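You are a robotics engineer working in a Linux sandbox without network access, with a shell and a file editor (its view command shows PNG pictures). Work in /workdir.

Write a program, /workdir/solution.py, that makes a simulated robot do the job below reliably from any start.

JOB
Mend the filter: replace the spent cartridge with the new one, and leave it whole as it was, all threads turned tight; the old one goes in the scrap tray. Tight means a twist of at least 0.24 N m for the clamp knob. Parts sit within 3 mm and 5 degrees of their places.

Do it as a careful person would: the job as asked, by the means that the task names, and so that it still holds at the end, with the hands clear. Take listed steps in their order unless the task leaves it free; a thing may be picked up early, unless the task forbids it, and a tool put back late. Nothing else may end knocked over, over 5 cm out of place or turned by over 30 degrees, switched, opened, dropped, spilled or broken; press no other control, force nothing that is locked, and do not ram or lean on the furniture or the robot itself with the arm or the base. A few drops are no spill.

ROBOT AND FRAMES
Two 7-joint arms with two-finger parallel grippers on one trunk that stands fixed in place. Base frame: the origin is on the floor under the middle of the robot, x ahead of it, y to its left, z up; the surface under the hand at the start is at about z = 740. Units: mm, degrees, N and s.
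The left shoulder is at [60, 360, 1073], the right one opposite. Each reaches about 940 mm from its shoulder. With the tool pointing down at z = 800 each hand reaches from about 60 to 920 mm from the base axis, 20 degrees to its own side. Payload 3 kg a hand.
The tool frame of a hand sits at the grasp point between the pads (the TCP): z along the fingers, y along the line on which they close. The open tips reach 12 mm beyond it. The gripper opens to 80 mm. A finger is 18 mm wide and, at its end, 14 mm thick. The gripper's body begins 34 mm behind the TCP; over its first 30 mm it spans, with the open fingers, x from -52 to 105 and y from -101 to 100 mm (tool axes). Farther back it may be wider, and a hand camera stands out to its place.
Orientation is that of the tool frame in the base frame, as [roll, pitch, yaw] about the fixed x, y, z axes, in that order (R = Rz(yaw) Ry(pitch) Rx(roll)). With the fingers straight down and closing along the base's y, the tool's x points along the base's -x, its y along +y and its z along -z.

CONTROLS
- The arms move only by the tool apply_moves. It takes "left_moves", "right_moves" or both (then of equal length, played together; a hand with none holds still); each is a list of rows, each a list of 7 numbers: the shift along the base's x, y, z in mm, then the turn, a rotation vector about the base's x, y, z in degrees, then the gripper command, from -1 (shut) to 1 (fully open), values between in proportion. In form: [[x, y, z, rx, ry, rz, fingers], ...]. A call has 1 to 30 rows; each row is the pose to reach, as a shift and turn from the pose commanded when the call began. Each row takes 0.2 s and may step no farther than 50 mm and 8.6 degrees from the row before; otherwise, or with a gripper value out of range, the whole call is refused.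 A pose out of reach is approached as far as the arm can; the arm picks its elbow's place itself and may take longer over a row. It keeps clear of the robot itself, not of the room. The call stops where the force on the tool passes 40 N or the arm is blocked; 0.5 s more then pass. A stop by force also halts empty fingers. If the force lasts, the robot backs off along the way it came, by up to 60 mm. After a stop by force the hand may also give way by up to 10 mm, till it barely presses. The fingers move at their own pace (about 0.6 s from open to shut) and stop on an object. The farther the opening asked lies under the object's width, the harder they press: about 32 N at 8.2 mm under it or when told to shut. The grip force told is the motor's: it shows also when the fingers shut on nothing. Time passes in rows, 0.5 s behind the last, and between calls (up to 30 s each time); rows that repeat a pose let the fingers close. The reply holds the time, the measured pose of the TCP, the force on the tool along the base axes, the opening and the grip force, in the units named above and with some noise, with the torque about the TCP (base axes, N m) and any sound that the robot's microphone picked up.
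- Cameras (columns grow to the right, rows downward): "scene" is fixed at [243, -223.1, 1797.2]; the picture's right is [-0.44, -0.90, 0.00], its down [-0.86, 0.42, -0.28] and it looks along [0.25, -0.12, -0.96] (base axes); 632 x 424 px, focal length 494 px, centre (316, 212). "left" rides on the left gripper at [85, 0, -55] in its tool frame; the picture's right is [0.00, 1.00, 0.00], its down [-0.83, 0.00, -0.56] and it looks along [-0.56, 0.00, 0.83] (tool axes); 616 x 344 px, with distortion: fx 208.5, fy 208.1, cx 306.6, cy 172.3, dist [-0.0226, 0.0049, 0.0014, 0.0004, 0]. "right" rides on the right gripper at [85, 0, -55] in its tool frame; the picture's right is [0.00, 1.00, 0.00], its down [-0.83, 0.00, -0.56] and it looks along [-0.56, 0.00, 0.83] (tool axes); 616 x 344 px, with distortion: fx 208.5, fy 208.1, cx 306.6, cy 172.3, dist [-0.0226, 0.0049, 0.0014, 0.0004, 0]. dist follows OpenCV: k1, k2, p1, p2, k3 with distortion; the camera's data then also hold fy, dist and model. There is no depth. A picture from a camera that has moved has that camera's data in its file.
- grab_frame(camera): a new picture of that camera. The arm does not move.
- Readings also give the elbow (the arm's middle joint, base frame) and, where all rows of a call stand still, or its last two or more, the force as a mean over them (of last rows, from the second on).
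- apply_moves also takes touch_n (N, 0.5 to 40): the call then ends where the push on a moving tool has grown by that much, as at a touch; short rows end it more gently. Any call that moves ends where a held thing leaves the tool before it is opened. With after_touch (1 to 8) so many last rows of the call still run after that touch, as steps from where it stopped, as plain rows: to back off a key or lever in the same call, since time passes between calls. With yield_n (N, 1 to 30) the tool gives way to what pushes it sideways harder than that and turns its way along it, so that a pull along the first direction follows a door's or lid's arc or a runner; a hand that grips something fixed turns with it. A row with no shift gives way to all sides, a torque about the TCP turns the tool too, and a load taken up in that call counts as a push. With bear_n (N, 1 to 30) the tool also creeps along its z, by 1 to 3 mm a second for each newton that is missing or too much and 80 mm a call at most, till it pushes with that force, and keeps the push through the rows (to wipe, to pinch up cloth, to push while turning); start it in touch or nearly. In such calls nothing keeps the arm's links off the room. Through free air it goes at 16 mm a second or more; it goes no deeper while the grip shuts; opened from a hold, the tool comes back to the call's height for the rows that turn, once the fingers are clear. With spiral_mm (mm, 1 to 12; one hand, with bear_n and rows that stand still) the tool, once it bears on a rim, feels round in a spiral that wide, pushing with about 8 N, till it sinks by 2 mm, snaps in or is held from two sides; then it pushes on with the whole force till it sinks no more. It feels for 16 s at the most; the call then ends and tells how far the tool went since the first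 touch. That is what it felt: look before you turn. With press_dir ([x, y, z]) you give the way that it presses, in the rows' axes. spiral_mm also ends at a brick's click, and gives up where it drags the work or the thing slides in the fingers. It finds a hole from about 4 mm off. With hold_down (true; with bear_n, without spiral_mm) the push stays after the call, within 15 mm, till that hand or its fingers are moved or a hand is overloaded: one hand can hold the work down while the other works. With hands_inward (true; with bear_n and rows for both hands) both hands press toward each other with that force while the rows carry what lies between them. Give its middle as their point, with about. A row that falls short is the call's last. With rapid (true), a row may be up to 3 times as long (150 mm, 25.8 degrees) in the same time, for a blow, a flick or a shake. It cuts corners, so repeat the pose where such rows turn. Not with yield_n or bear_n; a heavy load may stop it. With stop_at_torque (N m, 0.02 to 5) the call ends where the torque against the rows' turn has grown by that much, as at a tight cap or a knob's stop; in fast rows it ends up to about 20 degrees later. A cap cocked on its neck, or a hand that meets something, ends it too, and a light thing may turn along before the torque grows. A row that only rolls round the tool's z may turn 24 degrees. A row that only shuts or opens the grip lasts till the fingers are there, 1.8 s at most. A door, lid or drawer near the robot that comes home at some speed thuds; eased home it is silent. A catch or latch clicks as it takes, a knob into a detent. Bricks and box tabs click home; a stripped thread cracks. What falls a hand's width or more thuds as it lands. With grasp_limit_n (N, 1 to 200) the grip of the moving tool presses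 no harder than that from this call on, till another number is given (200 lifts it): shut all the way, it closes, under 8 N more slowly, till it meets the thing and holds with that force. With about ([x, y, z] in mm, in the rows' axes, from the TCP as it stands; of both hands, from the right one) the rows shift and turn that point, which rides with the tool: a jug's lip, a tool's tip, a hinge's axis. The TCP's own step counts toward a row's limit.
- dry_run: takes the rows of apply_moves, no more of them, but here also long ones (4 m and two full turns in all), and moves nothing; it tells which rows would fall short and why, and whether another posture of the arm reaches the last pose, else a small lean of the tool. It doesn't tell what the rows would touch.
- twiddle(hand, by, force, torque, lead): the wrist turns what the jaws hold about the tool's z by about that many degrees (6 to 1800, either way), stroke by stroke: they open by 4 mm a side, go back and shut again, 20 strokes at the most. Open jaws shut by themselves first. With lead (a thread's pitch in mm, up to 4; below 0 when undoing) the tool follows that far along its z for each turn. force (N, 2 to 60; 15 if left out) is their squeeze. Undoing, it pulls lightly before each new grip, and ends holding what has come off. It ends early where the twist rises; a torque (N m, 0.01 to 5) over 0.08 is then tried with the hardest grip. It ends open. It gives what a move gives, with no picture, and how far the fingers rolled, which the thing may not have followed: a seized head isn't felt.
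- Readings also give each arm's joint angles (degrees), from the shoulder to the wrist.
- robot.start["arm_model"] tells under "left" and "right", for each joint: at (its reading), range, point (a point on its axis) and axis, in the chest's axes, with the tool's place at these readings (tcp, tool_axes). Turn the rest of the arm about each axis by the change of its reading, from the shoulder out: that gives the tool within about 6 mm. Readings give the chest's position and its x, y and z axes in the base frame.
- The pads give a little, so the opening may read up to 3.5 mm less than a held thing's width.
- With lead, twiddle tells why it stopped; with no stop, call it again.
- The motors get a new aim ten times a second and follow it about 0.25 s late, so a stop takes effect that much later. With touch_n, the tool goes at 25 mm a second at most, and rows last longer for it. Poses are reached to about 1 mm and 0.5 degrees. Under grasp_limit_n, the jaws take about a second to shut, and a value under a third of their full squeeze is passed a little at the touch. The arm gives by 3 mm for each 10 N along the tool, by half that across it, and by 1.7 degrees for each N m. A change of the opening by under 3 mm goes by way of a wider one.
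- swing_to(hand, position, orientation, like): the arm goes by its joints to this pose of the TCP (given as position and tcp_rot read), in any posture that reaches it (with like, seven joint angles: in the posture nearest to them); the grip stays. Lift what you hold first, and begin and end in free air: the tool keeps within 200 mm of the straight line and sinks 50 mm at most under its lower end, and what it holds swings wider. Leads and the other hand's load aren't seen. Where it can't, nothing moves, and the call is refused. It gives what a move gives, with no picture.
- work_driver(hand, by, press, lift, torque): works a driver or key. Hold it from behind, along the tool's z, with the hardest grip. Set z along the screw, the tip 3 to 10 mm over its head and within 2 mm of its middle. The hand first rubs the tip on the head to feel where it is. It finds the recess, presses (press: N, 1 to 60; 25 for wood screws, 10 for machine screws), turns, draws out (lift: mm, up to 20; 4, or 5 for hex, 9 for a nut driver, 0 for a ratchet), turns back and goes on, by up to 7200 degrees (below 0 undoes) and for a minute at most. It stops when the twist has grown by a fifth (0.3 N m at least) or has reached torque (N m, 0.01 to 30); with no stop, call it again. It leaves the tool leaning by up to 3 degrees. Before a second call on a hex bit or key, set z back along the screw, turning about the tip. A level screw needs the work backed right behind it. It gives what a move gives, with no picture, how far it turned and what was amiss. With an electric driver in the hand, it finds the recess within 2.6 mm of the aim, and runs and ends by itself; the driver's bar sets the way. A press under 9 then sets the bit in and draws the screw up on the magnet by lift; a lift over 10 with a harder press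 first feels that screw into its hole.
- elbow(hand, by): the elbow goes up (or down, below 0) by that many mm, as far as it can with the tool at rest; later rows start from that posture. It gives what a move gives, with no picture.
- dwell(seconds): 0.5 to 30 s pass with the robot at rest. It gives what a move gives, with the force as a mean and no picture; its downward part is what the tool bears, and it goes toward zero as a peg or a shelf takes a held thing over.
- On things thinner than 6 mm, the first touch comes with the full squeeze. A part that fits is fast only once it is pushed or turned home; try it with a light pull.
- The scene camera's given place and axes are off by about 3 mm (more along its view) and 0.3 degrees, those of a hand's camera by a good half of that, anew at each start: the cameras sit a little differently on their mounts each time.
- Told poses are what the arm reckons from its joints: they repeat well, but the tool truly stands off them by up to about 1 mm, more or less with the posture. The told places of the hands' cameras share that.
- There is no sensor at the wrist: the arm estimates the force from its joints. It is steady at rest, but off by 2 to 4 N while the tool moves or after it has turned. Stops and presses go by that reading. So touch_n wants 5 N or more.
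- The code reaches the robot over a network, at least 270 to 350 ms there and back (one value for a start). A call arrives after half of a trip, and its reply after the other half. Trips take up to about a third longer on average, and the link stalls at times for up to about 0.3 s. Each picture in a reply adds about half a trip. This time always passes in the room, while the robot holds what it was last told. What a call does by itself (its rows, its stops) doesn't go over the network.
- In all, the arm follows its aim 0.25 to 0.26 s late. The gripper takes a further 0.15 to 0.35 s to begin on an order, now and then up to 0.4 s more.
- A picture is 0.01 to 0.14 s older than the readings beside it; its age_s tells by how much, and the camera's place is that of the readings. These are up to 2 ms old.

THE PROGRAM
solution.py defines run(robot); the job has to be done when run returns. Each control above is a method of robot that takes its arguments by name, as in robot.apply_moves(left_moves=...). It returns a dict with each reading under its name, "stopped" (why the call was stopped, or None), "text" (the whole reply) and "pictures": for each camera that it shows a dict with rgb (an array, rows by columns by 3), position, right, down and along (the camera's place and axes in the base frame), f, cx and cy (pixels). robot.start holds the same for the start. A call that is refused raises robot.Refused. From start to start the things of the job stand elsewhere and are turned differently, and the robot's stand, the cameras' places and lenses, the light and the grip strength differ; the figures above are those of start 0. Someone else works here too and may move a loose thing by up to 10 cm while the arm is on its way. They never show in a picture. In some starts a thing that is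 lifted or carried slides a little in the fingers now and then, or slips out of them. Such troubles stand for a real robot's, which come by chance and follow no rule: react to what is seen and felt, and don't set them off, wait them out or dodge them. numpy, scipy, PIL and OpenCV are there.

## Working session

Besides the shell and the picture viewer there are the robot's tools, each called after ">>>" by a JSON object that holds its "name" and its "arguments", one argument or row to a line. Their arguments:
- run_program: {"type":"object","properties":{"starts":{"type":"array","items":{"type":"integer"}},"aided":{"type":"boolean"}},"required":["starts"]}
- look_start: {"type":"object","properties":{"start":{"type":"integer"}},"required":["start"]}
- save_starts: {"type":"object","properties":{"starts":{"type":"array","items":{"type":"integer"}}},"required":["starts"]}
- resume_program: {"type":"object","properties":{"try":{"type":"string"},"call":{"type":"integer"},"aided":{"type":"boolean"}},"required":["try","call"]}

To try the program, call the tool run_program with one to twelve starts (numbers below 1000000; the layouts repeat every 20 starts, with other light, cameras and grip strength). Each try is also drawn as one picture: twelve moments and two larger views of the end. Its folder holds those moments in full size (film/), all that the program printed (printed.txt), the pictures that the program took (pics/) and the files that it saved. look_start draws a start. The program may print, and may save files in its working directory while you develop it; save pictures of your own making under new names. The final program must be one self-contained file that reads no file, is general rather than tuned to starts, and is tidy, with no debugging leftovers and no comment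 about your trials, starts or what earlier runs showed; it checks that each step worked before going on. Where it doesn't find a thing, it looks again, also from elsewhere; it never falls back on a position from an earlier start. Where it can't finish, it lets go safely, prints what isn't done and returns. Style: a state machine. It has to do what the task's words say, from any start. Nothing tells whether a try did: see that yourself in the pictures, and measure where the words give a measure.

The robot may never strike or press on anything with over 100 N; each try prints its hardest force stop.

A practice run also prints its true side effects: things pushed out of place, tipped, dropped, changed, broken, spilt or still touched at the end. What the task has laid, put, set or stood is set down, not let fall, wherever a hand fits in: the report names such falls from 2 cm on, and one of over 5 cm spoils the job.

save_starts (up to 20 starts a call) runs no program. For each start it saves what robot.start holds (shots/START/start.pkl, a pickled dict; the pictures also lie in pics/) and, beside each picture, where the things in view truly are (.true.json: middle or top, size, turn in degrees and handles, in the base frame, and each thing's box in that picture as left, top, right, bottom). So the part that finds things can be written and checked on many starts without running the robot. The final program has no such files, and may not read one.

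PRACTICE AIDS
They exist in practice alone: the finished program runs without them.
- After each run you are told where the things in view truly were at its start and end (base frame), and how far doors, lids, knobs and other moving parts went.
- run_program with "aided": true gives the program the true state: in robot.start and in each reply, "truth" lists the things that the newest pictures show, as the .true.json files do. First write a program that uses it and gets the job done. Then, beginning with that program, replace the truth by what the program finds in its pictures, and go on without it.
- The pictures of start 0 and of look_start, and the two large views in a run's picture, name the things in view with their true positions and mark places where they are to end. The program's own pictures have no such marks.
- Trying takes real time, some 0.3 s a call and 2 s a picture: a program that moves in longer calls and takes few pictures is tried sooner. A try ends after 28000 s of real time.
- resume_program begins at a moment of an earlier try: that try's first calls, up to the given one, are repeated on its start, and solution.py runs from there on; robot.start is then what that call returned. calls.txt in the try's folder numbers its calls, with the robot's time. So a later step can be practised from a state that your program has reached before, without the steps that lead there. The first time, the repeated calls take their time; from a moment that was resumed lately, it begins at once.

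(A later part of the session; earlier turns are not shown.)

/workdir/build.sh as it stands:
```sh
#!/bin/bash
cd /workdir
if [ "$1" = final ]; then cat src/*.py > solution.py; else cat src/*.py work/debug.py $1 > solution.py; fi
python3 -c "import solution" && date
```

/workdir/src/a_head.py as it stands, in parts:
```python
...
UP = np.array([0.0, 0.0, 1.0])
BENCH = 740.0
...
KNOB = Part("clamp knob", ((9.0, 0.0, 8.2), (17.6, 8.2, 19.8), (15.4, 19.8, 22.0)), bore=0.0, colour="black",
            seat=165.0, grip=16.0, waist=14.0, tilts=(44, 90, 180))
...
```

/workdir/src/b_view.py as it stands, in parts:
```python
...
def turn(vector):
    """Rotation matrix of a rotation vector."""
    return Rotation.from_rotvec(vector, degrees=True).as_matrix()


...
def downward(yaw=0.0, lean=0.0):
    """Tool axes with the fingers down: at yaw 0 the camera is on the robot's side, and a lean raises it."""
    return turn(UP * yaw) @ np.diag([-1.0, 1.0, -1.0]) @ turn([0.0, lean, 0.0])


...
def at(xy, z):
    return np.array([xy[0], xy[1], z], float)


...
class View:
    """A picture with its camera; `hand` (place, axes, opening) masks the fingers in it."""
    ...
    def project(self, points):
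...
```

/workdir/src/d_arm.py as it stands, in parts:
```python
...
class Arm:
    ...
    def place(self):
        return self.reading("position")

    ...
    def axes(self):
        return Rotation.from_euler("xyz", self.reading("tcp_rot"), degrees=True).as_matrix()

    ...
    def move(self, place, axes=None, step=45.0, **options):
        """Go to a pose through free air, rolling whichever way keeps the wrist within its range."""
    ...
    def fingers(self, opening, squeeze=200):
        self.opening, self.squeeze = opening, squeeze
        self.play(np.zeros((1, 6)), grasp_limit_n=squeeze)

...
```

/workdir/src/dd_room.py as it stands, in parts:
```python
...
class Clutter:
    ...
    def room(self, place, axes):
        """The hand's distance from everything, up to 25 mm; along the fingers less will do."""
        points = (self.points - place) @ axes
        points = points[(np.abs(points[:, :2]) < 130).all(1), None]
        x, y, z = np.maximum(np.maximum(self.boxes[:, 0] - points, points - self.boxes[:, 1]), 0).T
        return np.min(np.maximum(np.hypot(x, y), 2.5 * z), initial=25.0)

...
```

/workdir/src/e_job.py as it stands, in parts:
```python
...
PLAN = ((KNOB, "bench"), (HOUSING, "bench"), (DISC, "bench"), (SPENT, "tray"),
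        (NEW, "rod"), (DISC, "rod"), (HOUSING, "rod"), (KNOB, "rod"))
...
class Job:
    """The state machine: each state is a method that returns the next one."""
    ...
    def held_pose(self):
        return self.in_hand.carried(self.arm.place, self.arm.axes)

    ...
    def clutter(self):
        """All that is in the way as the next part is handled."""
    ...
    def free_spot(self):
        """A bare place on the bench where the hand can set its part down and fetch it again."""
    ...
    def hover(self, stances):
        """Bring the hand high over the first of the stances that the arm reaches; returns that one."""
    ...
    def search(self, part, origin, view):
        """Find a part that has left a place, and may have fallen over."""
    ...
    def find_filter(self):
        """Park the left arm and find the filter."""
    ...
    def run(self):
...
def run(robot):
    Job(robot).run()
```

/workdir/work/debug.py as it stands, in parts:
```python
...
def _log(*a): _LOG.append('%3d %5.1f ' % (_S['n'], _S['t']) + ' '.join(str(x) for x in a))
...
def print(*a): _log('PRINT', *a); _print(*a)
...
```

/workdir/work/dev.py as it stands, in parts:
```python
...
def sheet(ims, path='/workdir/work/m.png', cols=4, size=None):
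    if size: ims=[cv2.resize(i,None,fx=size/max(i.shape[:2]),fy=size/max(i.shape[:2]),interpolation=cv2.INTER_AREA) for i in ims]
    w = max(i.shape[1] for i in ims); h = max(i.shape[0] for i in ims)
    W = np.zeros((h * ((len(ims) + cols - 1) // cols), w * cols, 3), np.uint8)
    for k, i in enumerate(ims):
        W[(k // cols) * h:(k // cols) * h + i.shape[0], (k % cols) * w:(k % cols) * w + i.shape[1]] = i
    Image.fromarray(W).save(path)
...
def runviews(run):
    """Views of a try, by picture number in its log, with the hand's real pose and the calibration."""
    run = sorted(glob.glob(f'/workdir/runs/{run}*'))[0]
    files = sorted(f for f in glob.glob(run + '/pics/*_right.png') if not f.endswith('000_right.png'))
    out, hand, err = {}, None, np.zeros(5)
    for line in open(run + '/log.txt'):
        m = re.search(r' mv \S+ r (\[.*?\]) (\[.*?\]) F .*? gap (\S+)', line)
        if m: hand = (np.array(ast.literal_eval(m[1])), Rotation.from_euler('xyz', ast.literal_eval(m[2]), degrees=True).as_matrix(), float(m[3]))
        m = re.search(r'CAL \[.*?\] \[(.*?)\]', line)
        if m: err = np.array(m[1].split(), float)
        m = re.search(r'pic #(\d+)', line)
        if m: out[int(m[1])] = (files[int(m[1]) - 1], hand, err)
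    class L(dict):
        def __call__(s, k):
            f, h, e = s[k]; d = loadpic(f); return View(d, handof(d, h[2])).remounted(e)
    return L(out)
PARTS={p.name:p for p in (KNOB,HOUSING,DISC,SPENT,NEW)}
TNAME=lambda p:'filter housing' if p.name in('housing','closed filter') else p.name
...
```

```bash
cd /workdir && cat > work/x_drop.py <<'EOF'

def _run(robot):
    rng = np.random.default_rng(int(abs(sum(robot.start['pictures']['right']['rgb'][::7, ::7].astype(int).ravel()))))
    todo = [(p, g) for p, g in PLAN if rng.random() < _SHARE[g]]
    class R:
        start = robot.start; Refused = robot.Refused
        def __getattr__(s, n): return getattr(robot, n)
        def apply_moves(s, **kw):
            a = job.arm
            rows = np.array(kw.get('right_moves', [[0] * 7]))
            if a.load and not job.detour and job.plan[0] in todo:
                foot = job.held_pose().foot[2] - BENCH
                off = np.linalg.norm(a.place[:2] - job.rod) > 40
                if off and (job.goal == 'rod' and rows[-1, 2] > 50 or job.goal != 'rod' and rows[-1, 2] < -50):
                    todo.remove(job.plan[0])
                    h = rng.uniform(60, 120) - foot
                    if job.goal == 'tray':
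                        sp = job.free_spot(); way = np.r_[sp[:2] - a.place[:2], 0, 0, 0, 0]
                        robot.apply_moves(right_moves=[[*(way * k / 12), -1] for k in range(1, 13)])
                    cl = job.clutter(); here = np.array(robot.dwell(seconds=0.5)['right_position'])
                    for k in range(200):
                        ang = rng.uniform(0, 6.28); spin = rng.uniform(22, 50) * np.array([np.cos(ang), np.sin(ang), 0])
                        if cl.room(here + UP * h, turn(spin) @ a.axes) > 15 and (h + foot > 90 or abs(spin @ a.axes[:, 0]) < 25): break
                        h += 2
                    _log('INJECT', a.load.name, round(h + foot), spin)
                    robot.apply_moves(right_moves=[[0, 0, h * k / 6, 0, 0, 0, -1] for k in range(1, 7)] + [[0, 0, h, *(spin * k / 6), -1] for k in range(1, 7)])
                    robot.apply_moves(right_moves=[[0, 0, 0, 0, 0, 0, 1]] * 6 + [[0, 0, 12 * k, *(-spin * k / 6), 1] for k in range(1, 7)])
                    return robot.apply_moves(right_moves=[[0, 0, 0, 0, 0, 0, -1]])
            return robot.apply_moves(**kw)
    job = Job(R()); job.run()
_SHARE = {'rod': 0.8, 'bench': 0.4, 'tray': 0.5}
EOF
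./build.sh work/x_drop.py
```

```text
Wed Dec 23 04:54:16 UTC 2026
```

>>> {"name": "run_program", "arguments": {
  "starts": [17,18,19,0,1,4],
  "aided": true
}}

```text
start 17: the program ran to its end; ended at 1058 s after 396 calls; force stops 0; side effects: none; picture: runs/013_start17/film.png
truly, at the start (base frame, mm): new cartridge middle [363.0, -29.0, 790.0], turned -54.0 degrees; filter housing middle [440.0, -135.0, 837.0], turned -90.0 degrees; clamp knob middle [440.0, -135.0, 916.0], turned -90.0 degrees; scrap tray top [355.0, -325.0, 744.0], turned 62.0 degrees; scrap tray middle [355.0, -325.0, 757.0], turned -118.0 degrees; tap bonnet middle [510.0, 164.0, 755.0], turned 90.0 degrees
truly, at the end (base frame, mm): new cartridge middle [363.0, -29.0, 790.0], turned -54.0 degrees; filter housing middle [440.0, -135.0, 837.0], turned -90.0 degrees; clamp knob middle [461.0, 28.0, 757.0], turned 151.0 degrees; water filter leaflet middle [739.0, -282.0, 873.0], turned -84.0 degrees; scrap tray middle [355.0, -325.0, 757.0], turned -118.0 degrees; tap bonnet middle [510.0, 164.0, 755.0], turned 90.0 degrees; brass collar middle [445.0, 164.0, 746.0], turned 90.0 degrees
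the clamp knob slipped out of the fingers
the clamp knob cannot be taken from above
the clamp knob cannot be taken from above
the clamp knob cannot be taken from above
the clamp knob cannot be taken from above
the clamp knob cannot be taken from above
the clamp knob cannot be taken from above
the clamp knob cannot be taken from above
the clamp knob cannot be taken from above
the clamp knob cannot be taken from above
cannot go on: the clamp knob cannot be taken from above
not done: clamp knob to the bench; housing to the bench; pressure disc to the bench; spent cartridge to the tray; new cartridge to the rod; pressure disc to the rod; housing to the rod; clamp knob to the rod

start 18: the program ran to its end; ended at 1112 s after 491 calls; force stops 0; side effects: none; picture: runs/013_start18/film.png
truly, at the start (base frame, mm): new cartridge middle [659.0, -150.0, 790.0], turned 50.0 degrees; filter housing middle [590.0, -285.0, 837.0], turned -90.0 degrees; clamp knob middle [590.0, -285.0, 916.0], turned -90.0 degrees; scrap tray top [530.0, -440.0, 744.0], turned 90.0 degrees
truly, at the end (base frame, mm): new cartridge middle [590.0, -284.0, 828.0], turned 51.0 degrees; filter housing middle [590.0, -285.0, 837.0], turned -90.0 degrees; clamp knob middle [523.0, -149.0, 751.0], turned -143.0 degrees; spent cartridge middle [529.0, -442.0, 794.0], turned -38.0 degrees; scrap tray top [530.0, -440.0, 744.0], turned 90.0 degrees; scrap tray middle [530.0, -440.0, 757.0], turned -90.0 degrees; water filter leaflet middle [805.0, -435.0, 873.0], turned -88.0 degrees
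the clamp knob slipped out of the fingers
the pressure disc slipped out of the fingers
the pressure disc cannot be taken from above
the spent cartridge slipped out of the fingers
the clamp knob caught on its way down
the clamp knob caught on its way down
the clamp knob caught on its way down
the clamp knob caught on its way down
the clamp knob caught on its way down
the clamp knob caught on its way down
the clamp knob does not go onto the rod
the clamp knob caught on its way down
the clamp knob caught on its way down
the clamp knob caught on its way down
the clamp knob caught on its way down
the clamp knob caught on its way down
the clamp knob caught on its way down
the clamp knob does not go onto the rod
the clamp knob caught on its way down
the clamp knob caught on its way down
the clamp knob caught on its way down
the clamp knob caught on its way down
the clamp knob caught on its way down
the clamp knob caught on its way down
the clamp knob does not go onto the rod
cannot go on: the clamp knob does not go onto the rod
not done: clamp knob to the rod

start 19: the program ran to its end; ended at 206 s after 94 calls; force stops 0; side effects: none; picture: runs/013_start19/film.png
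truly, at the start (base frame, mm): new cartridge middle [520.0, -115.0, 790.0], turned -132.0 degrees; filter housing middle [540.0, -335.0, 837.0], turned -90.0 degrees; clamp knob middle [540.0, -335.0, 916.0], turned -90.0 degrees; scrap tray top [505.0, -543.0, 744.0], turned 80.0 degrees; ball washer middle [415.0, -36.0, 745.0], turned 90.0 degrees; scrap tray middle [505.0, -543.0, 757.0], turned -100.0 degrees; ball washer middle [415.0, 22.0, 745.0], turned 90.0 degrees
truly, at the end (base frame, mm): new cartridge middle [520.0, -115.0, 790.0], turned -132.0 degrees; filter housing middle [540.0, -335.0, 837.0], turned -90.0 degrees; clamp knob middle [496.0, -182.0, 751.0], turned 8.0 degrees; scrap tray top [505.0, -543.0, 744.0], turned 80.0 degrees; water filter leaflet middle [795.0, -478.0, 873.0], turned -99.0 degrees; scrap tray middle [505.0, -543.0, 757.0], turned -100.0 degrees; tap bonnet middle [610.0, -36.0, 755.0], turned 90.0 degrees; brass collar middle [545.0, -36.0, 746.0], turned 90.0 degrees; blue badge middle [460.0, 545.0, 785.0], turned -90.0 degrees; seal ring middle [480.0, -36.0, 744.0], turned 90.0 degrees
the clamp knob slipped out of the fingers
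the clamp knob cannot be taken from above
cannot go on: the hand has no room to handle the clamp knob
not done: clamp knob to the bench; housing to the bench; pressure disc to the bench; spent cartridge to the tray; new cartridge to the rod; pressure disc to the rod; housing to the rod; clamp knob to the rod

start 0: the program ran to its end; ended at 273 s after 131 calls; force stops 3, the hardest at 51 N; side effects: none; picture: runs/013_start0/film.png
truly, at the start (base frame, mm): new cartridge middle [441.0, -262.0, 790.0], turned 59.0 degrees; filter housing middle [540.0, -335.0, 837.0], turned -90.0 degrees; clamp knob middle [540.0, -335.0, 916.0], turned -90.0 degrees; scrap tray top [484.0, -460.0, 744.0], turned 63.0 degrees; seal ring middle [480.0, -36.0, 744.0], turned 90.0 degrees; ball washer middle [415.0, -36.0, 745.0], turned 90.0 degrees; brass collar middle [545.0, -36.0, 746.0], turned 90.0 degrees; tap bonnet middle [610.0, -36.0, 755.0], turned 90.0 degrees; seal ring middle [480.0, 22.0, 744.0], turned 90.0 degrees; ball washer middle [415.0, 22.0, 745.0], turned 90.0 degrees; brass collar middle [545.0, 22.0, 746.0], turned 90.0 degrees; tap bonnet middle [610.0, 22.0, 755.0], turned 90.0 degrees; seal ring middle [480.0, 80.0, 744.0], turned 90.0 degrees; ball washer middle [415.0, 80.0, 745.0], turned 90.0 degrees; brass collar middle [545.0, 80.0, 746.0], turned 90.0 degrees; tap bonnet middle [610.0, 80.0, 755.0], turned 90.0 degrees
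truly, at the end (base frame, mm): new cartridge middle [441.0, -262.0, 790.0], turned 59.0 degrees; pressure disc middle [355.0, -661.0, 746.0], turned 138.0 degrees; filter housing middle [443.0, -147.0, 807.0], turned -90.0 degrees; clamp knob middle [552.0, -159.0, 751.0], turned 171.0 degrees; spent cartridge middle [540.0, -335.0, 828.0], turned -90.0 degrees; scrap tray top [484.0, -460.0, 744.0], turned 63.0 degrees; scrap tray middle [484.0, -460.0, 757.0], turned -117.0 degrees
the pressure disc slipped out of the fingers
the pressure disc cannot be taken from above
the arm was stopped in free air
the arm was stopped in free air
the arm was stopped in free air
cannot go on: the arm was stopped in free air
not done: pressure disc to the bench; spent cartridge to the tray; new cartridge to the rod; pressure disc to the rod; housing to the rod; clamp knob to the rod

start 1: the program ran to its end; ended at 631 s after 267 calls; force stops 0; side effects: none; picture: runs/013_start1/film.png
truly, at the start (base frame, mm): new cartridge middle [461.0, -20.0, 790.0], turned -26.0 degrees; filter housing middle [540.0, -135.0, 837.0], turned -90.0 degrees; clamp knob middle [540.0, -135.0, 916.0], turned -90.0 degrees; scrap tray top [440.0, -306.0, 744.0], turned 92.0 degrees; tap bonnet middle [610.0, 164.0, 755.0], turned 90.0 degrees; tap bonnet middle [610.0, 222.0, 755.0], turned 90.0 degrees; brass collar middle [545.0, 164.0, 746.0], turned 90.0 degrees; drip grille middle [702.0, 197.0, 751.0], turned -90.0 degrees; brass collar middle [545.0, 222.0, 746.0], turned 90.0 degrees; tap bonnet middle [610.0, 280.0, 755.0], turned 90.0 degrees; seal ring middle [480.0, 164.0, 744.0], turned 90.0 degrees; beer tap leaflet middle [889.0, 220.0, 873.0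], turned -90.0 degrees; brass collar middle [545.0, 280.0, 746.0], turned 90.0 degrees; seal ring middle [480.0, 222.0, 744.0], turned 90.0 degrees; ball washer middle [415.0, 164.0, 745.0], turned 90.0 degrees; seal ring middle [480.0, 280.0, 744.0], turned 90.0 degrees
truly, at the end (base frame, mm): new cartridge middle [437.0, -195.0, 790.0], turned 158.0 degrees; pressure disc middle [395.0, 67.0, 746.0], turned -120.0 degrees; filter housing middle [576.0, 55.0, 807.0], turned -90.0 degrees; clamp knob middle [407.0, -125.0, 751.0], turned -149.0 degrees; spent cartridge middle [441.0, -304.0, 794.0], turned -90.0 degrees; scrap tray middle [440.0, -306.0, 757.0], turned -88.0 degrees; water filter leaflet middle [741.0, -269.0, 873.0], turned -94.0 degrees
the clamp knob slipped out of the fingers
the new cartridge slipped out of the fingers
the new cartridge cannot be taken from above
cannot go on: the spent cartridge is not to be seen
not done: new cartridge to the rod; pressure disc to the rod; housing to the rod; clamp knob to the rod

start 4: the program ran to its end; ended at 354 s after 158 calls; force stops 0; side effects: none; picture: runs/013_start4/film.png
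truly, at the start (base frame, mm): new cartridge middle [443.0, 18.0, 790.0], turned -104.0 degrees; filter housing middle [490.0, -185.0, 837.0], turned -90.0 degrees; clamp knob middle [490.0, -185.0, 916.0], turned -90.0 degrees; scrap tray top [404.0, -323.0, 744.0], turned 100.0 degrees; water filter leaflet middle [645.0, -295.0, 873.0], turned -93.0 degrees; scrap tray middle [404.0, -323.0, 757.0], turned -80.0 degrees; tap bonnet middle [560.0, 114.0, 755.0], turned 90.0 degrees
truly, at the end (base frame, mm): new cartridge middle [460.0, 42.0, 763.0], turned -123.0 degrees; pressure disc middle [428.0, -491.0, 746.0], turned 180.0 degrees; filter housing middle [548.0, -11.0, 807.0], turned -105.0 degrees; clamp knob middle [368.0, -82.0, 751.0], turned -126.0 degrees; spent cartridge middle [401.0, -325.0, 794.0], turned -90.0 degrees; scrap tray top [404.0, -323.0, 744.0], turned 100.0 degrees; water filter leaflet middle [645.0, -295.0, 873.0], turned -93.0 degrees; tap bonnet middle [560.0, 114.0, 755.0], turned 90.0 degrees; brass collar middle [495.0, 114.0, 746.0], turned 90.0 degrees; seal ring middle [430.0, 114.0, 744.0], turned 90.0 degrees; ball washer middle [365.0, 114.0, 745.0], turned 90.0 degrees; scrap tray middle [404.0, -323.0, 757.0], turned -80.0 degrees; tap bonnet middle [560.0, 172.0, 755.0], turned 90.0 degrees; brass collar middle [495.0, 172.0, 746.0], turned 90.0 degrees; seal ring middle [430.0, 172.0, 744.0], turned 90.0 degrees; drip grille middle [652.0, 147.0, 751.0], turned -90.0 degrees
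the new cartridge slipped out of the fingers
the new cartridge cannot be taken from above
cannot go on: the hand has no room to handle the new cartridge
not done: new cartridge to the rod; pressure disc to the rod; housing to the rod; clamp knob to the rod
```

```bash
cd /workdir && cat > work/rs.sh <<'EOF'
#!/bin/bash
# rescue summary
for d in /workdir/runs/$1*; do echo "== $(basename $d)"; sed -n '/INJECT/,$p' $d/log.txt | grep -E "INJECT|PRINT|MOVED|DRY|hover.*lean=(np.float64.)?-?[1-9][0-9]|locate .* (v3|t[0-9][0-9]+) |stopped in.*(force limit|blocked|passed)" | sed -E 's/ q \[.*el -?[0-9]+//; s/ +/ /g; s/np.float64//g; s/array//; s/(\.[0-9])[0-9]+/\1/g; s/Stance//' | cut -c1-${W:-190} | head -${2:-25}; done
EOF
chmod +x work/rs.sh; work/rs.sh 013 22
```

```text
== 013_start0
111 231.8 INJECT pressure disc 102 [ 2.7 -45.3 0. ]
115 242.7 PRINT the pressure disc slipped out of the fingers
118 248.3 locate pressure disc v1 t482 -> [ 355.1 -660.4 746. ] tilt 0 hd 0 0.7 TRUE [355.0, -661.0, 746.0] foot 740.0 tilt 0 
124 255.7 locate pressure disc v3 t9 -> [ 355.7 -660.1 746. ] tilt 0 hd 0 0.8 TRUE [355.0, -661.0, 746.0] foot 740.0 tilt 0 
124 255.7 PRINT the pressure disc cannot be taken from above
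125 262.6 mv 20 r [350.6, -643.7, 988.2] [-178.3, -3.3, -83.3] F [2.1, 2.0, 1.9] gap 59.5 0.1 stops so far: 1, the hardest at 51 N | stopped in row 19 (right hand): the force on the tool pas
125 262.6 PRINT the arm was stopped in free air
127 264.9 mv 2 r [350.8, -644.6, 1005.9] [-179.0, -3.8, -80.7] F [3.7, 0.1, 3.3] gap 59.5 0.1 stops so far: 2, the hardest at 51 N | stopped in row 2 (right hand): the force on the tool pass
127 264.9 PRINT the arm was stopped in free air
129 267.1 mv 2 r [352.2, -645.1, 1021.0] [-178.8, -4.2, -79.5] F [3.0, 1.9, 2.7] gap 59.5 0.0 stops so far: 3, the hardest at 51 N | stopped in row 2 (right hand): the force on the tool pass
129 267.1 PRINT the arm was stopped in free air
129 267.1 PRINT cannot go on: the arm was stopped in free air
129 267.1 PRINT not done: pressure disc to the bench; spent cartridge to the tray; new cartridge to the rod; pressure disc to the rod; housing to the rod; clamp knob to the rod
== 013_start1
 79 166.5 INJECT clamp knob 63 [ 7.0 -25.7 0. ]
 83 177.9 PRINT the clamp knob slipped out of the fingers
 86 181.4 locate clamp knob v1 t735 -> [ 411.1 -124.8 751. ] tilt 0 hd 0 0.8 TRUE [411.0, -124.0, 751.0] foot 740.0 tilt 0 cpu 17
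 92 206.5 locate clamp knob v3 t9 -> [ 411.3 -124.6 751. ] tilt 0 hd 0 0.8 TRUE [411.0, -124.0, 751.0] foot 740.0 tilt 0 cpu 7
162 356.3 locate spent cartridge v1 t561 -> [ 416.2 -290.4 767. ] tilt 90 hd 12 0.3 TRUE [441.0, -304.0, 794.0] foot 744.0 tilt 0 
169 366.5 locate spent cartridge v3 t9 -> [ 440.7 -304.1 794. ] tilt 0 hd 0 0.6 TRUE [441.0, -304.0, 794.0] foot 744.0 tilt 0 cpu 2
178 385.8 INJECT new cartridge 99 [-12.9 -37.4 0. ]
182 396.2 PRINT the new cartridge slipped out of the fingers
184 397.2 locate new cartridge v1 t727 -> [438.7 -13.1 763. ] tilt 90 hd 161 0.7 TRUE [439.0, -12.0, 763.0] foot 738.0 tilt 90 cpu 24
190 429.5 locate new cartridge v3 t9 -> [438.6 -12.4 763. ] tilt 90 hd 161 0.7 TRUE [439.0, -12.0, 763.0] foot 738.0 tilt 90 cpu 6
190 429.5 PRINT the new cartridge cannot be taken from above
192 437.8 DRY every row is in reach
193 440.4 hover (place=([412.4, -3.6 , 767.2]), yaw=(-18.7), lean=-32, room=(16.7))
203 468.8 locate spent cartridge v1 t561 -> [ 450.2 -306.9 767. ] tilt 90 hd 98 0.4 TRUE [441.0, -304.0, 794.0] foot 744.0 tilt 0 cpu 2
209 484.2 locate spent cartridge v3 t9 -> [ 440.5 -304.3 794. ] tilt 0 hd 0 0.3 TRUE [441.0, -304.0, 794.0] foot 744.0 tilt 0 cpu 3
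211 491.5 locate spent cartridge v1 t554 -> [ 420.2 -325.0 767. ] tilt 90 hd 21 0.5 TRUE [441.0, -304.0, 794.0] foot 744.0 tilt 0 
217 502.3 locate spent cartridge v3 t9 -> [ 416.4 -294.4 767. ] tilt 90 hd 14 0.3 TRUE [441.0, -304.0, 794.0] foot 744.0 tilt 0 
219 506.1 locate spent cartridge v1 t548 -> [ 416.0 -295.1 767. ] tilt 90 hd 13 0.4 TRUE [441.0, -304.0, 794.0] foot 744.0 tilt 0 
225 515.2 locate spent cartridge v3 t9 -> [ 440.5 -304.3 794. ] tilt 0 hd 0 0.3 TRUE [441.0, -304.0, 794.0] foot 744.0 tilt 0 cpu 3
227 521.5 locate spent cartridge v1 t546 -> [ 469.8 -305.8 767. ] tilt 90 hd 170 0.3 TRUE [441.0, -304.0, 794.0] foot 744.0 tilt 0 
233 531.0 locate spent cartridge v3 t9 -> [ 440.5 -304.2 794. ] tilt 0 hd 0 0.2 TRUE [441.0, -304.0, 794.0] foot 744.0 tilt 0 cpu 2
235 536.9 locate spent cartridge v1 t543 -> [ 412.7 -252.2 763. ] tilt 90 hd -2 0.1 TRUE [441.0, -304.0, 794.0] foot 744.0 tilt 0 
== 013_start17
 82 167.9 INJECT clamp knob 88 [-8.4 25.2 0. ]
 86 178.9 PRINT the clamp knob slipped out of the fingers
 89 181.9 locate clamp knob v1 t645 -> [ 480.8 -377.1 757.6 ] tilt 90 hd -159 0.6 TRUE [481.0, -377.0, 757.0] foot 735.0 tilt 90 cpu 8
 95 197.4 locate clamp knob v3 t9 -> [ 481.0 -377.2 757.6 ] tilt 90 hd -161 0.6 TRUE [481.0, -377.0, 757.0] foot 735.0 tilt 90 cpu 5
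 95 197.4 PRINT the clamp knob cannot be taken from above
 97 204.8 DRY every row is in reach
 98 207.4 hover (place=([ 480.7, -377.3, 761.8]), yaw=(19.0), lean=32, room=(4.4))
109 236.3 DRY every row is in reach
110 238.8 hover (place=([460.7, 27.7, 761.3]), yaw=(60.0), lean=32, room=(20.5))
119 263.2 locate clamp knob v1 t788 -> [434.0 336.6 754.2] tilt 44 hd 90 0.6 TRUE [461.0, 29.0, 757.0] foot 735.0 tilt 90 cpu 14
125 283.1 locate clamp knob v3 t9 -> [432.8 338.0 754.2] tilt 44 hd 102 0.4 TRUE [461.0, 29.0, 757.0] foot 735.0 tilt 90 cpu 4
127 290.5 locate clamp knob v1 t782 -> [460.0 22.0 754.2] tilt 44 hd 132 0.7 TRUE [461.0, 29.0, 757.0] foot 735.0 tilt 90 cpu 8
133 306.6 locate clamp knob v3 t9 -> [461.2 28.2 757.6 ] tilt 90 hd -120 0.7 TRUE [461.0, 29.0, 757.0] foot 735.0 tilt 90 cpu 4
133 306.6 PRINT the clamp knob cannot be taken from above
135 314.7 DRY every row is in reach
136 317.4 hover (place=([461.0, 27.9, 761.8]), yaw=(59.6), lean=32, room=(21.4))
147 343.2 DRY every row is in reach
148 345.8 hover (place=([460.7, 27.8, 762.2]), yaw=(60.0), lean=32, room=(22.3))
157 370.2 locate clamp knob v1 t788 -> [433.9 337.0 754.2] tilt 44 hd 91 0.6 TRUE [462.0, 29.0, 757.0] foot 735.0 tilt 90 cpu 12
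162 387.3 locate clamp knob v3 t9 -> [434.1 338.8 754.2] tilt 44 hd 99 0.4 TRUE [462.0, 29.0, 757.0] foot 735.0 tilt 90 cpu 7
164 398.3 locate clamp knob v1 t782 -> [459.2 24.1 751. ] tilt 0 hd 0 0.7 TRUE [462.0, 29.0, 757.0] foot 735.0 tilt 90 cpu 9
170 415.9 locate clamp knob v3 t9 -> [461.8 28.4 757.6 ] tilt 90 hd -120 0.7 TRUE [462.0, 29.0, 757.0] foot 735.0 tilt 90 cpu 5
== 013_start18
 82 168.8 INJECT clamp knob 117 [ 45.2 -14.4 0. ]
 86 179.2 PRINT the clamp knob slipped out of the fingers
 89 181.6 locate clamp knob v1 t751 -> [432.3 58.3 751. ] tilt 0 hd 0 0.8 TRUE [431.0, 62.0, 751.0] foot 740.0 tilt 180 cpu 11
 95 199.4 locate clamp knob v3 t9 -> [430.9 60.7 751. ] tilt 0 hd 0 0.8 TRUE [431.0, 62.0, 751.0] foot 740.0 tilt 180 cpu 7
140 294.6 INJECT pressure disc 111 [-26.3 -5.8 0. ]
144 305.1 PRINT the pressure disc slipped out of the fingers
147 309.9 locate pressure disc v1 t655 -> [ 499.1 -107.9 746. ] tilt 0 hd 0 0.8 
153 318.5 locate pressure disc v3 t9 -> [ 499.5 -108.1 746. ] tilt 0 hd 0 0.8 
153 318.5 PRINT the pressure disc cannot be taken from above
155 324.8 DRY every row is in reach
156 327.3 hover (place=([ 499.5 , -105.4, 759. ]), yaw=(90.0), lean=32, room=(12.1))
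167 352.3 DRY every row is in reach
168 354.8 hover (place=([458.0, -96.7, 759.2]), yaw=(90.0), lean=(31.9), room=(22.3))
177 380.3 locate pressure disc v1 t693 -> [458.7 -99.6 746. ] tilt 0 hd 0 0.8 
183 389.1 locate pressure disc v3 t9 -> [459.0 -99.6 746. ] tilt 0 hd 0 0.8 
213 456.4 INJECT spent cartridge 76 [-22.7 -33.9 0. ]
217 466.7 PRINT the spent cartridge slipped out of the fingers
219 467.9 locate spent cartridge v1 t679 -> [ 632.0 -115.1 763. ] tilt 90 hd 96 0.4 
225 477.3 locate spent cartridge v3 t9 -> [631.9 -87.6 790. ] tilt 0 hd 0 0.7 cpu 4
244 518.1 locate spent cartridge v1 t589 -> [ 507.8 -432.6 767. ] tilt 90 hd 8 0.3 cpu 3
251 529.6 locate spent cartridge v3 t9 -> [ 529.1 -442.0 794. ] tilt 0 hd 0 0.7 cpu 2
319 661.8 MOVED new cartridge [ 659. -150. 790.] -> [ 590. -284. 828.] 0
== 013_start19
 79 161.6 INJECT clamp knob 68 [-15.8 -18.6 0. ]
 83 172.6 PRINT the clamp knob slipped out of the fingers
 86 176.2 locate clamp knob v1 t763 -> [ 493.1 -184.6 751. ] tilt 0 hd 0 0.8 TRUE [496.0, -182.0, 751.0] foot 740.0 tilt 180 cpu 11
 92 195.4 locate clamp knob v3 t9 -> [ 494.5 -181.8 751. ] tilt 0 hd 0 0.7 TRUE [496.0, -182.0, 751.0] foot 740.0 tilt 180 cpu 7
 92 195.4 PRINT the clamp knob cannot be taken from above
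 92 195.4 PRINT cannot go on: the hand has no room to handle the clamp knob
 92 195.4 PRINT not done: clamp knob to the bench; housing to the bench; pressure disc to the bench; spent cartridge to the tray; new cartridge to the rod; pressure disc to the rod; housing 
== 013_start4
144 305.1 INJECT new cartridge 112 [38.1 26.6 0. ]
148 315.7 PRINT the new cartridge slipped out of the fingers
150 317.2 locate new cartridge v1 t610 -> [459.0 41.9 763. ] tilt 90 hd 147 0.7 TRUE [460.0, 42.0, 763.0] foot 739.0 tilt 90 cpu 21
156 345.5 locate new cartridge v3 t9 -> [459.2 42.0 763. ] tilt 90 hd 147 0.7 TRUE [460.0, 42.0, 763.0] foot 739.0 tilt 90 cpu 5
156 345.5 PRINT the new cartridge cannot be taken from above
156 345.5 PRINT cannot go on: the hand has no room to handle the new cartridge
156 345.5 PRINT not done: new cartridge to the rod; pressure disc to the rod; housing to the rod; clamp knob to the rod
```

```bash
cd /workdir && cat > work/x_shape.py <<'EOF'

def _run(robot):
    import pickle
    job = Job(robot); a = job.arm; l = job.idle_arm
    job.find_filter()
    a.fingers(66)
    out = []
    a.move(at((480, -250), 1150), downward())
    # left hand looks along -y at the right hand
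    L = np.array([[0., -1, 0], [0, 0, -1], [1, 0, 0]])
    L = L @ turn([0, 34, 0])
    print(robot.dry_run(left_moves=[[*(np.array([480, -30, 1090.]) - l.aim), *Rotation.from_matrix(L @ l.aim_axes.T).as_rotvec(degrees=True), 1]])['text'])
    l.move(at((480, 300), 1150), downward(-90)); l.move(at((480, 300), 1150), L); l.move(at((480, 0), 1100), L)
    def snap():
        for cam in ('left', 'scene'):
            p = robot.grab_frame(camera=cam)['pictures'][cam]
            out.append((cam, p, a.place, a.axes))
    snap()
    a.move(a.aim, downward(90)); snap()
    a.move(a.aim, downward(-90)); snap()
    a.move(a.aim, downward(0))
    a.move(at((480, -200), 1190), turn([90, 0, 0]) @ downward(0)); snap()
    a.move(at((480, -200), 1190), turn([0, 45, 0]) @ turn([90, 0, 0]) @ downward(0)); snap()
    pickle.dump(out, open('shape.pkl', 'wb'))
EOF
./build.sh work/x_shape.py
```

```text
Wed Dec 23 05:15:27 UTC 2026
```

>>> {"name": "run_program", "arguments": {
  "starts": [2],
  "aided": true
}}

```text
start 2: the program ran to its end; ended at 56 s after 25 calls; force stops 0; side effects: none; picture: runs/014_start2/film.png
truly, at the start (base frame, mm): new cartridge middle [652.0, -98.0, 790.0], turned -76.0 degrees; filter housing middle [540.0, -135.0, 837.0], turned -90.0 degrees; clamp knob middle [540.0, -135.0, 916.0], turned -90.0 degrees; scrap tray top [566.0, -287.0, 744.0], turned 97.0 degrees; tap bonnet middle [610.0, 164.0, 755.0], turned 90.0 degrees; brass collar middle [545.0, 164.0, 746.0], turned 90.0 degrees; scrap tray middle [566.0, -287.0, 757.0], turned -83.0 degrees; tap bonnet middle [610.0, 222.0, 755.0], turned 90.0 degrees; seal ring middle [480.0, 164.0, 744.0], turned 90.0 degrees; brass collar middle [545.0, 222.0, 746.0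], turned 90.0 degrees; seal ring middle [480.0, 222.0, 744.0], turned 90.0 degrees; ball washer middle [415.0, 164.0, 745.0], turned 90.0 degrees; water filter leaflet middle [809.0, -270.0, 873.0], turned -89.0 degrees; tap bonnet middle [610.0, 280.0, 755.0], turned 90.0 degrees; brass collar middle [545.0, 280.0, 746.0], turned 90.0 degrees; drip grille middle [702.0, 197.0, 751.0], turned -90.0 degrees
truly, at the end (base frame, mm): new cartridge middle [652.0, -98.0, 790.0], turned -76.0 degrees; filter housing middle [540.0, -135.0, 837.0], turned -90.0 degrees; clamp knob middle [540.0, -135.0, 916.0], turned -90.0 degrees; scrap tray top [566.0, -287.0, 744.0], turned 97.0 degrees; seal ring middle [480.0, 164.0, 744.0], turned 90.0 degrees; brass collar middle [545.0, 164.0, 746.0], turned 90.0 degrees; ball washer middle [415.0, 164.0, 745.0], turned 90.0 degrees; tap bonnet middle [610.0, 164.0, 755.0], turned 90.0 degrees; seal ring middle [480.0, 222.0, 744.0], turned 90.0 degrees; brass collar middle [545.0, 222.0, 746.0], turned 90.0 degrees; ball washer middle [415.0, 222.0, 745.0], turned 90.0 degrees; tap bonnet middle [610.0, 222.0, 755.0], turned 90.0 degrees
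every row is in reach
```

```bash
cd /workdir && cat > work/shape.py <<'EOF'
from dev import *
out=pickle.load(open('/workdir/runs/014_start2/shape.pkl','rb'))
B=eval(sys.argv[1])
ims=[]
for k in eval(sys.argv[2]):
    cam,p,pl,ax=out[k]
    v=View(p,(np.array([0,0,5000.]),np.eye(3),80))
    s=2
    im=cv2.resize((255*(v.rgb/255)**.7).astype(np.uint8),None,fx=s,fy=s,interpolation=cv2.INTER_CUBIC)
    for (lo,hi),col in zip(B,[(0,255,0),(255,0,0),(0,0,255),(255,255,0),(255,0,255),(0,255,255)]):
        C=np.array(list(product(*zip(lo,hi))),float)
        for i in range(8):
            for j in range(i):
                if (C[i]!=C[j]).sum()==1:
                    P=(v.project(pl+np.linspace(C[i],C[j],8)@ax.T)+.5)*s
                    cv2.polylines(im,[P.astype(np.int32)],False,col,1)
    c=(v.project(pl+ax@[10,0,-80])*s).astype(int)
    x0=max(c[0]-260,0); y0=max(c[1]-230,0)
    ims.append(im[y0:y0+460,x0:x0+520])
sheet(ims,cols=3)
EOF
cd work && python3 shape.py "[((-33,-101,-100),(33,101,-34)),((-52,-30,-120),(105,30,-44))]" "[0,2,4,6,7,9]"
```

```text
(no output)
```

View /workdir/work/m.png

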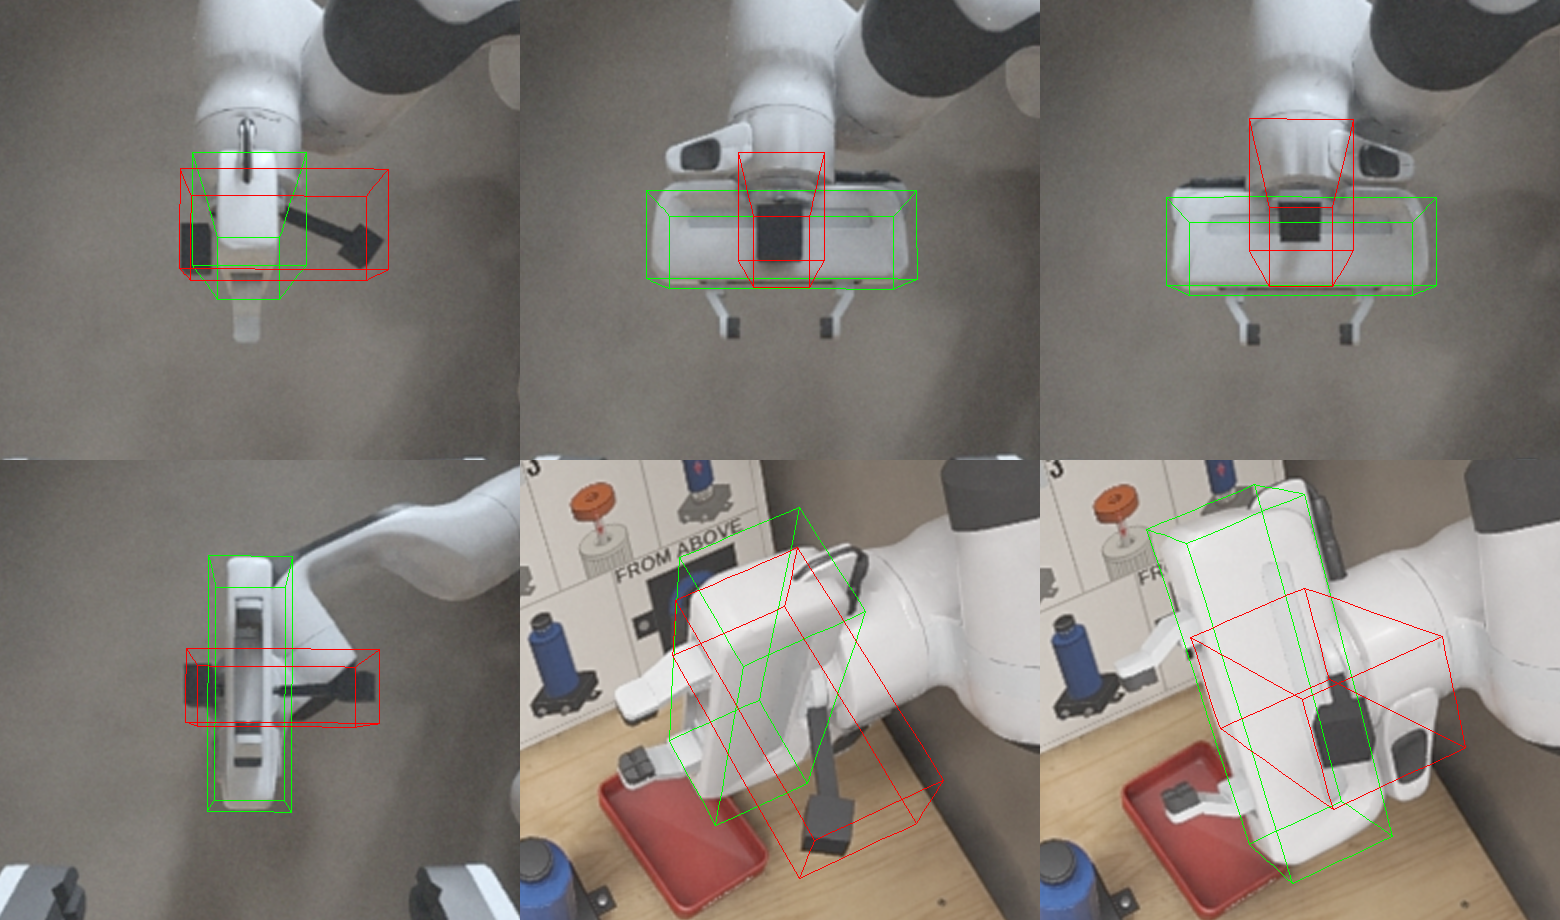

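```bash
cd /workdir/work && cat >> dev.py <<'EOF'
def examined(prefixes):
    """(run, views, part, truth, pic numbers) for every three-view look in the logs."""
    for pre in prefixes:
      for d in sorted(glob.glob(f'/workdir/runs/{pre}*')):
        V=runviews(os.path.basename(d)+'/'); T=json.load(open(d+'/truths.json')); k=0
        for line in open(d+'/log.txt'):
            m=re.search(r'pic #(\d+)',line)
            if m: k=int(m[1])
            m=re.search(r'locate (.*?) v([2-9]) ',line)
            if m:
                part=PARTS[m[1]]; ks=list(range(k-int(m[2])+1,k+1))
                ts=[t for j in ks for t in T[j-1] if t['name']==TNAME(part)]
                yield os.path.basename(d),[V(j) for j in ks],part,(ts[0] if ts else None),ks
EOF
sed -i "s|run = sorted(glob.glob(f'/workdir/runs/{run}\*'))\[0\]|run = f'/workdir/runs/{run}' if os.path.isdir(f'/workdir/runs/{run}') else sorted(glob.glob(f'/workdir/runs/{run}*'))[0]|" dev.py
cat > k1.py <<'EOF'
from dev import *
ims=[]
def crop(v,c,r=28):
    p=v.project(np.array(c,float)); s=r*208/np.linalg.norm(v.eye-c)*1.2
    M=np.array([[s/110,0,p[0]-s],[0,s/110,p[1]-s]])
    return cv2.warpAffine((255*(v.rgb/255)**.6).astype(np.uint8),M,(220,220),flags=cv2.WARP_INVERSE_MAP|cv2.INTER_CUBIC)
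n=0
for run,vs,part,t,ks in examined(['013']):
    if part==KNOB and t:
        if run.endswith('17'):
            n+=1
            if n not in(1,3): continue
        print(run,t,ks)
        V=runviews(run)
        ims+=[crop(v,t['centre']) for v in vs]+[crop(V(min(ks[-1]+j,max(V))),t['centre']) for j in (1,2,3)]
sheet(ims,cols=6)
EOF
python3 k1.py
```

```text
013_start1 {'name': 'clamp knob', 'centre': [411.0, -124.0, 751.0], 'size': [36.0, 34.0, 22.0], 'yaw': -149.0, 'tilt': 0, 'foot_top_z': [740.0, 762.0]} [10, 11, 12]
013_start17 {'name': 'clamp knob', 'centre': [481.0, -377.0, 757.0], 'size': [36.0, 34.0, 22.0], 'yaw': 108.0, 'tilt': 90, 'foot_top_z': [735.0, 780.0]} [10, 11, 12]
013_start17 {'name': 'clamp knob', 'centre': [461.0, 29.0, 757.0], 'size': [36.0, 34.0, 22.0], 'yaw': 149.0, 'tilt': 90, 'foot_top_z': [735.0, 780.0]} [20, 21, 22]
013_start18 {'name': 'clamp knob', 'centre': [431.0, 62.0, 751.0], 'size': [36.0, 34.0, 22.0], 'yaw': -172.0, 'tilt': 180, 'foot_top_z': [740.0, 762.0]} [10, 11, 12]
013_start18 {'name': 'clamp knob', 'centre': [523.0, -148.0, 751.0], 'size': [36.0, 34.0, 22.0], 'yaw': -171.0, 'tilt': 180, 'foot_top_z': [740.0, 762.0]} [79, 80, 81]
013_start18 {'name': 'clamp knob', 'centre': [522.0, -148.0, 751.0], 'size': [36.0, 34.0, 22.0], 'yaw': -157.0, 'tilt': 180, 'foot_top_z': [740.0, 762.0]} [93, 94, 95]
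013_start18 {'name': 'clamp knob', 'centre': [523.0, -149.0, 751.0], 'size': [36.0, 34.0, 22.0], 'yaw': -143.0, 'tilt': 180, 'foot_top_z': [740.0, 762.0]} [107, 108, 109]
013_start19 {'name': 'clamp knob', 'centre': [496.0, -182.0, 751.0], 'size': [36.0, 34.0, 22.0], 'yaw': 8.0, 'tilt': 180, 'foot_top_z': [740.0, 762.0]} [10, 11, 12]
```

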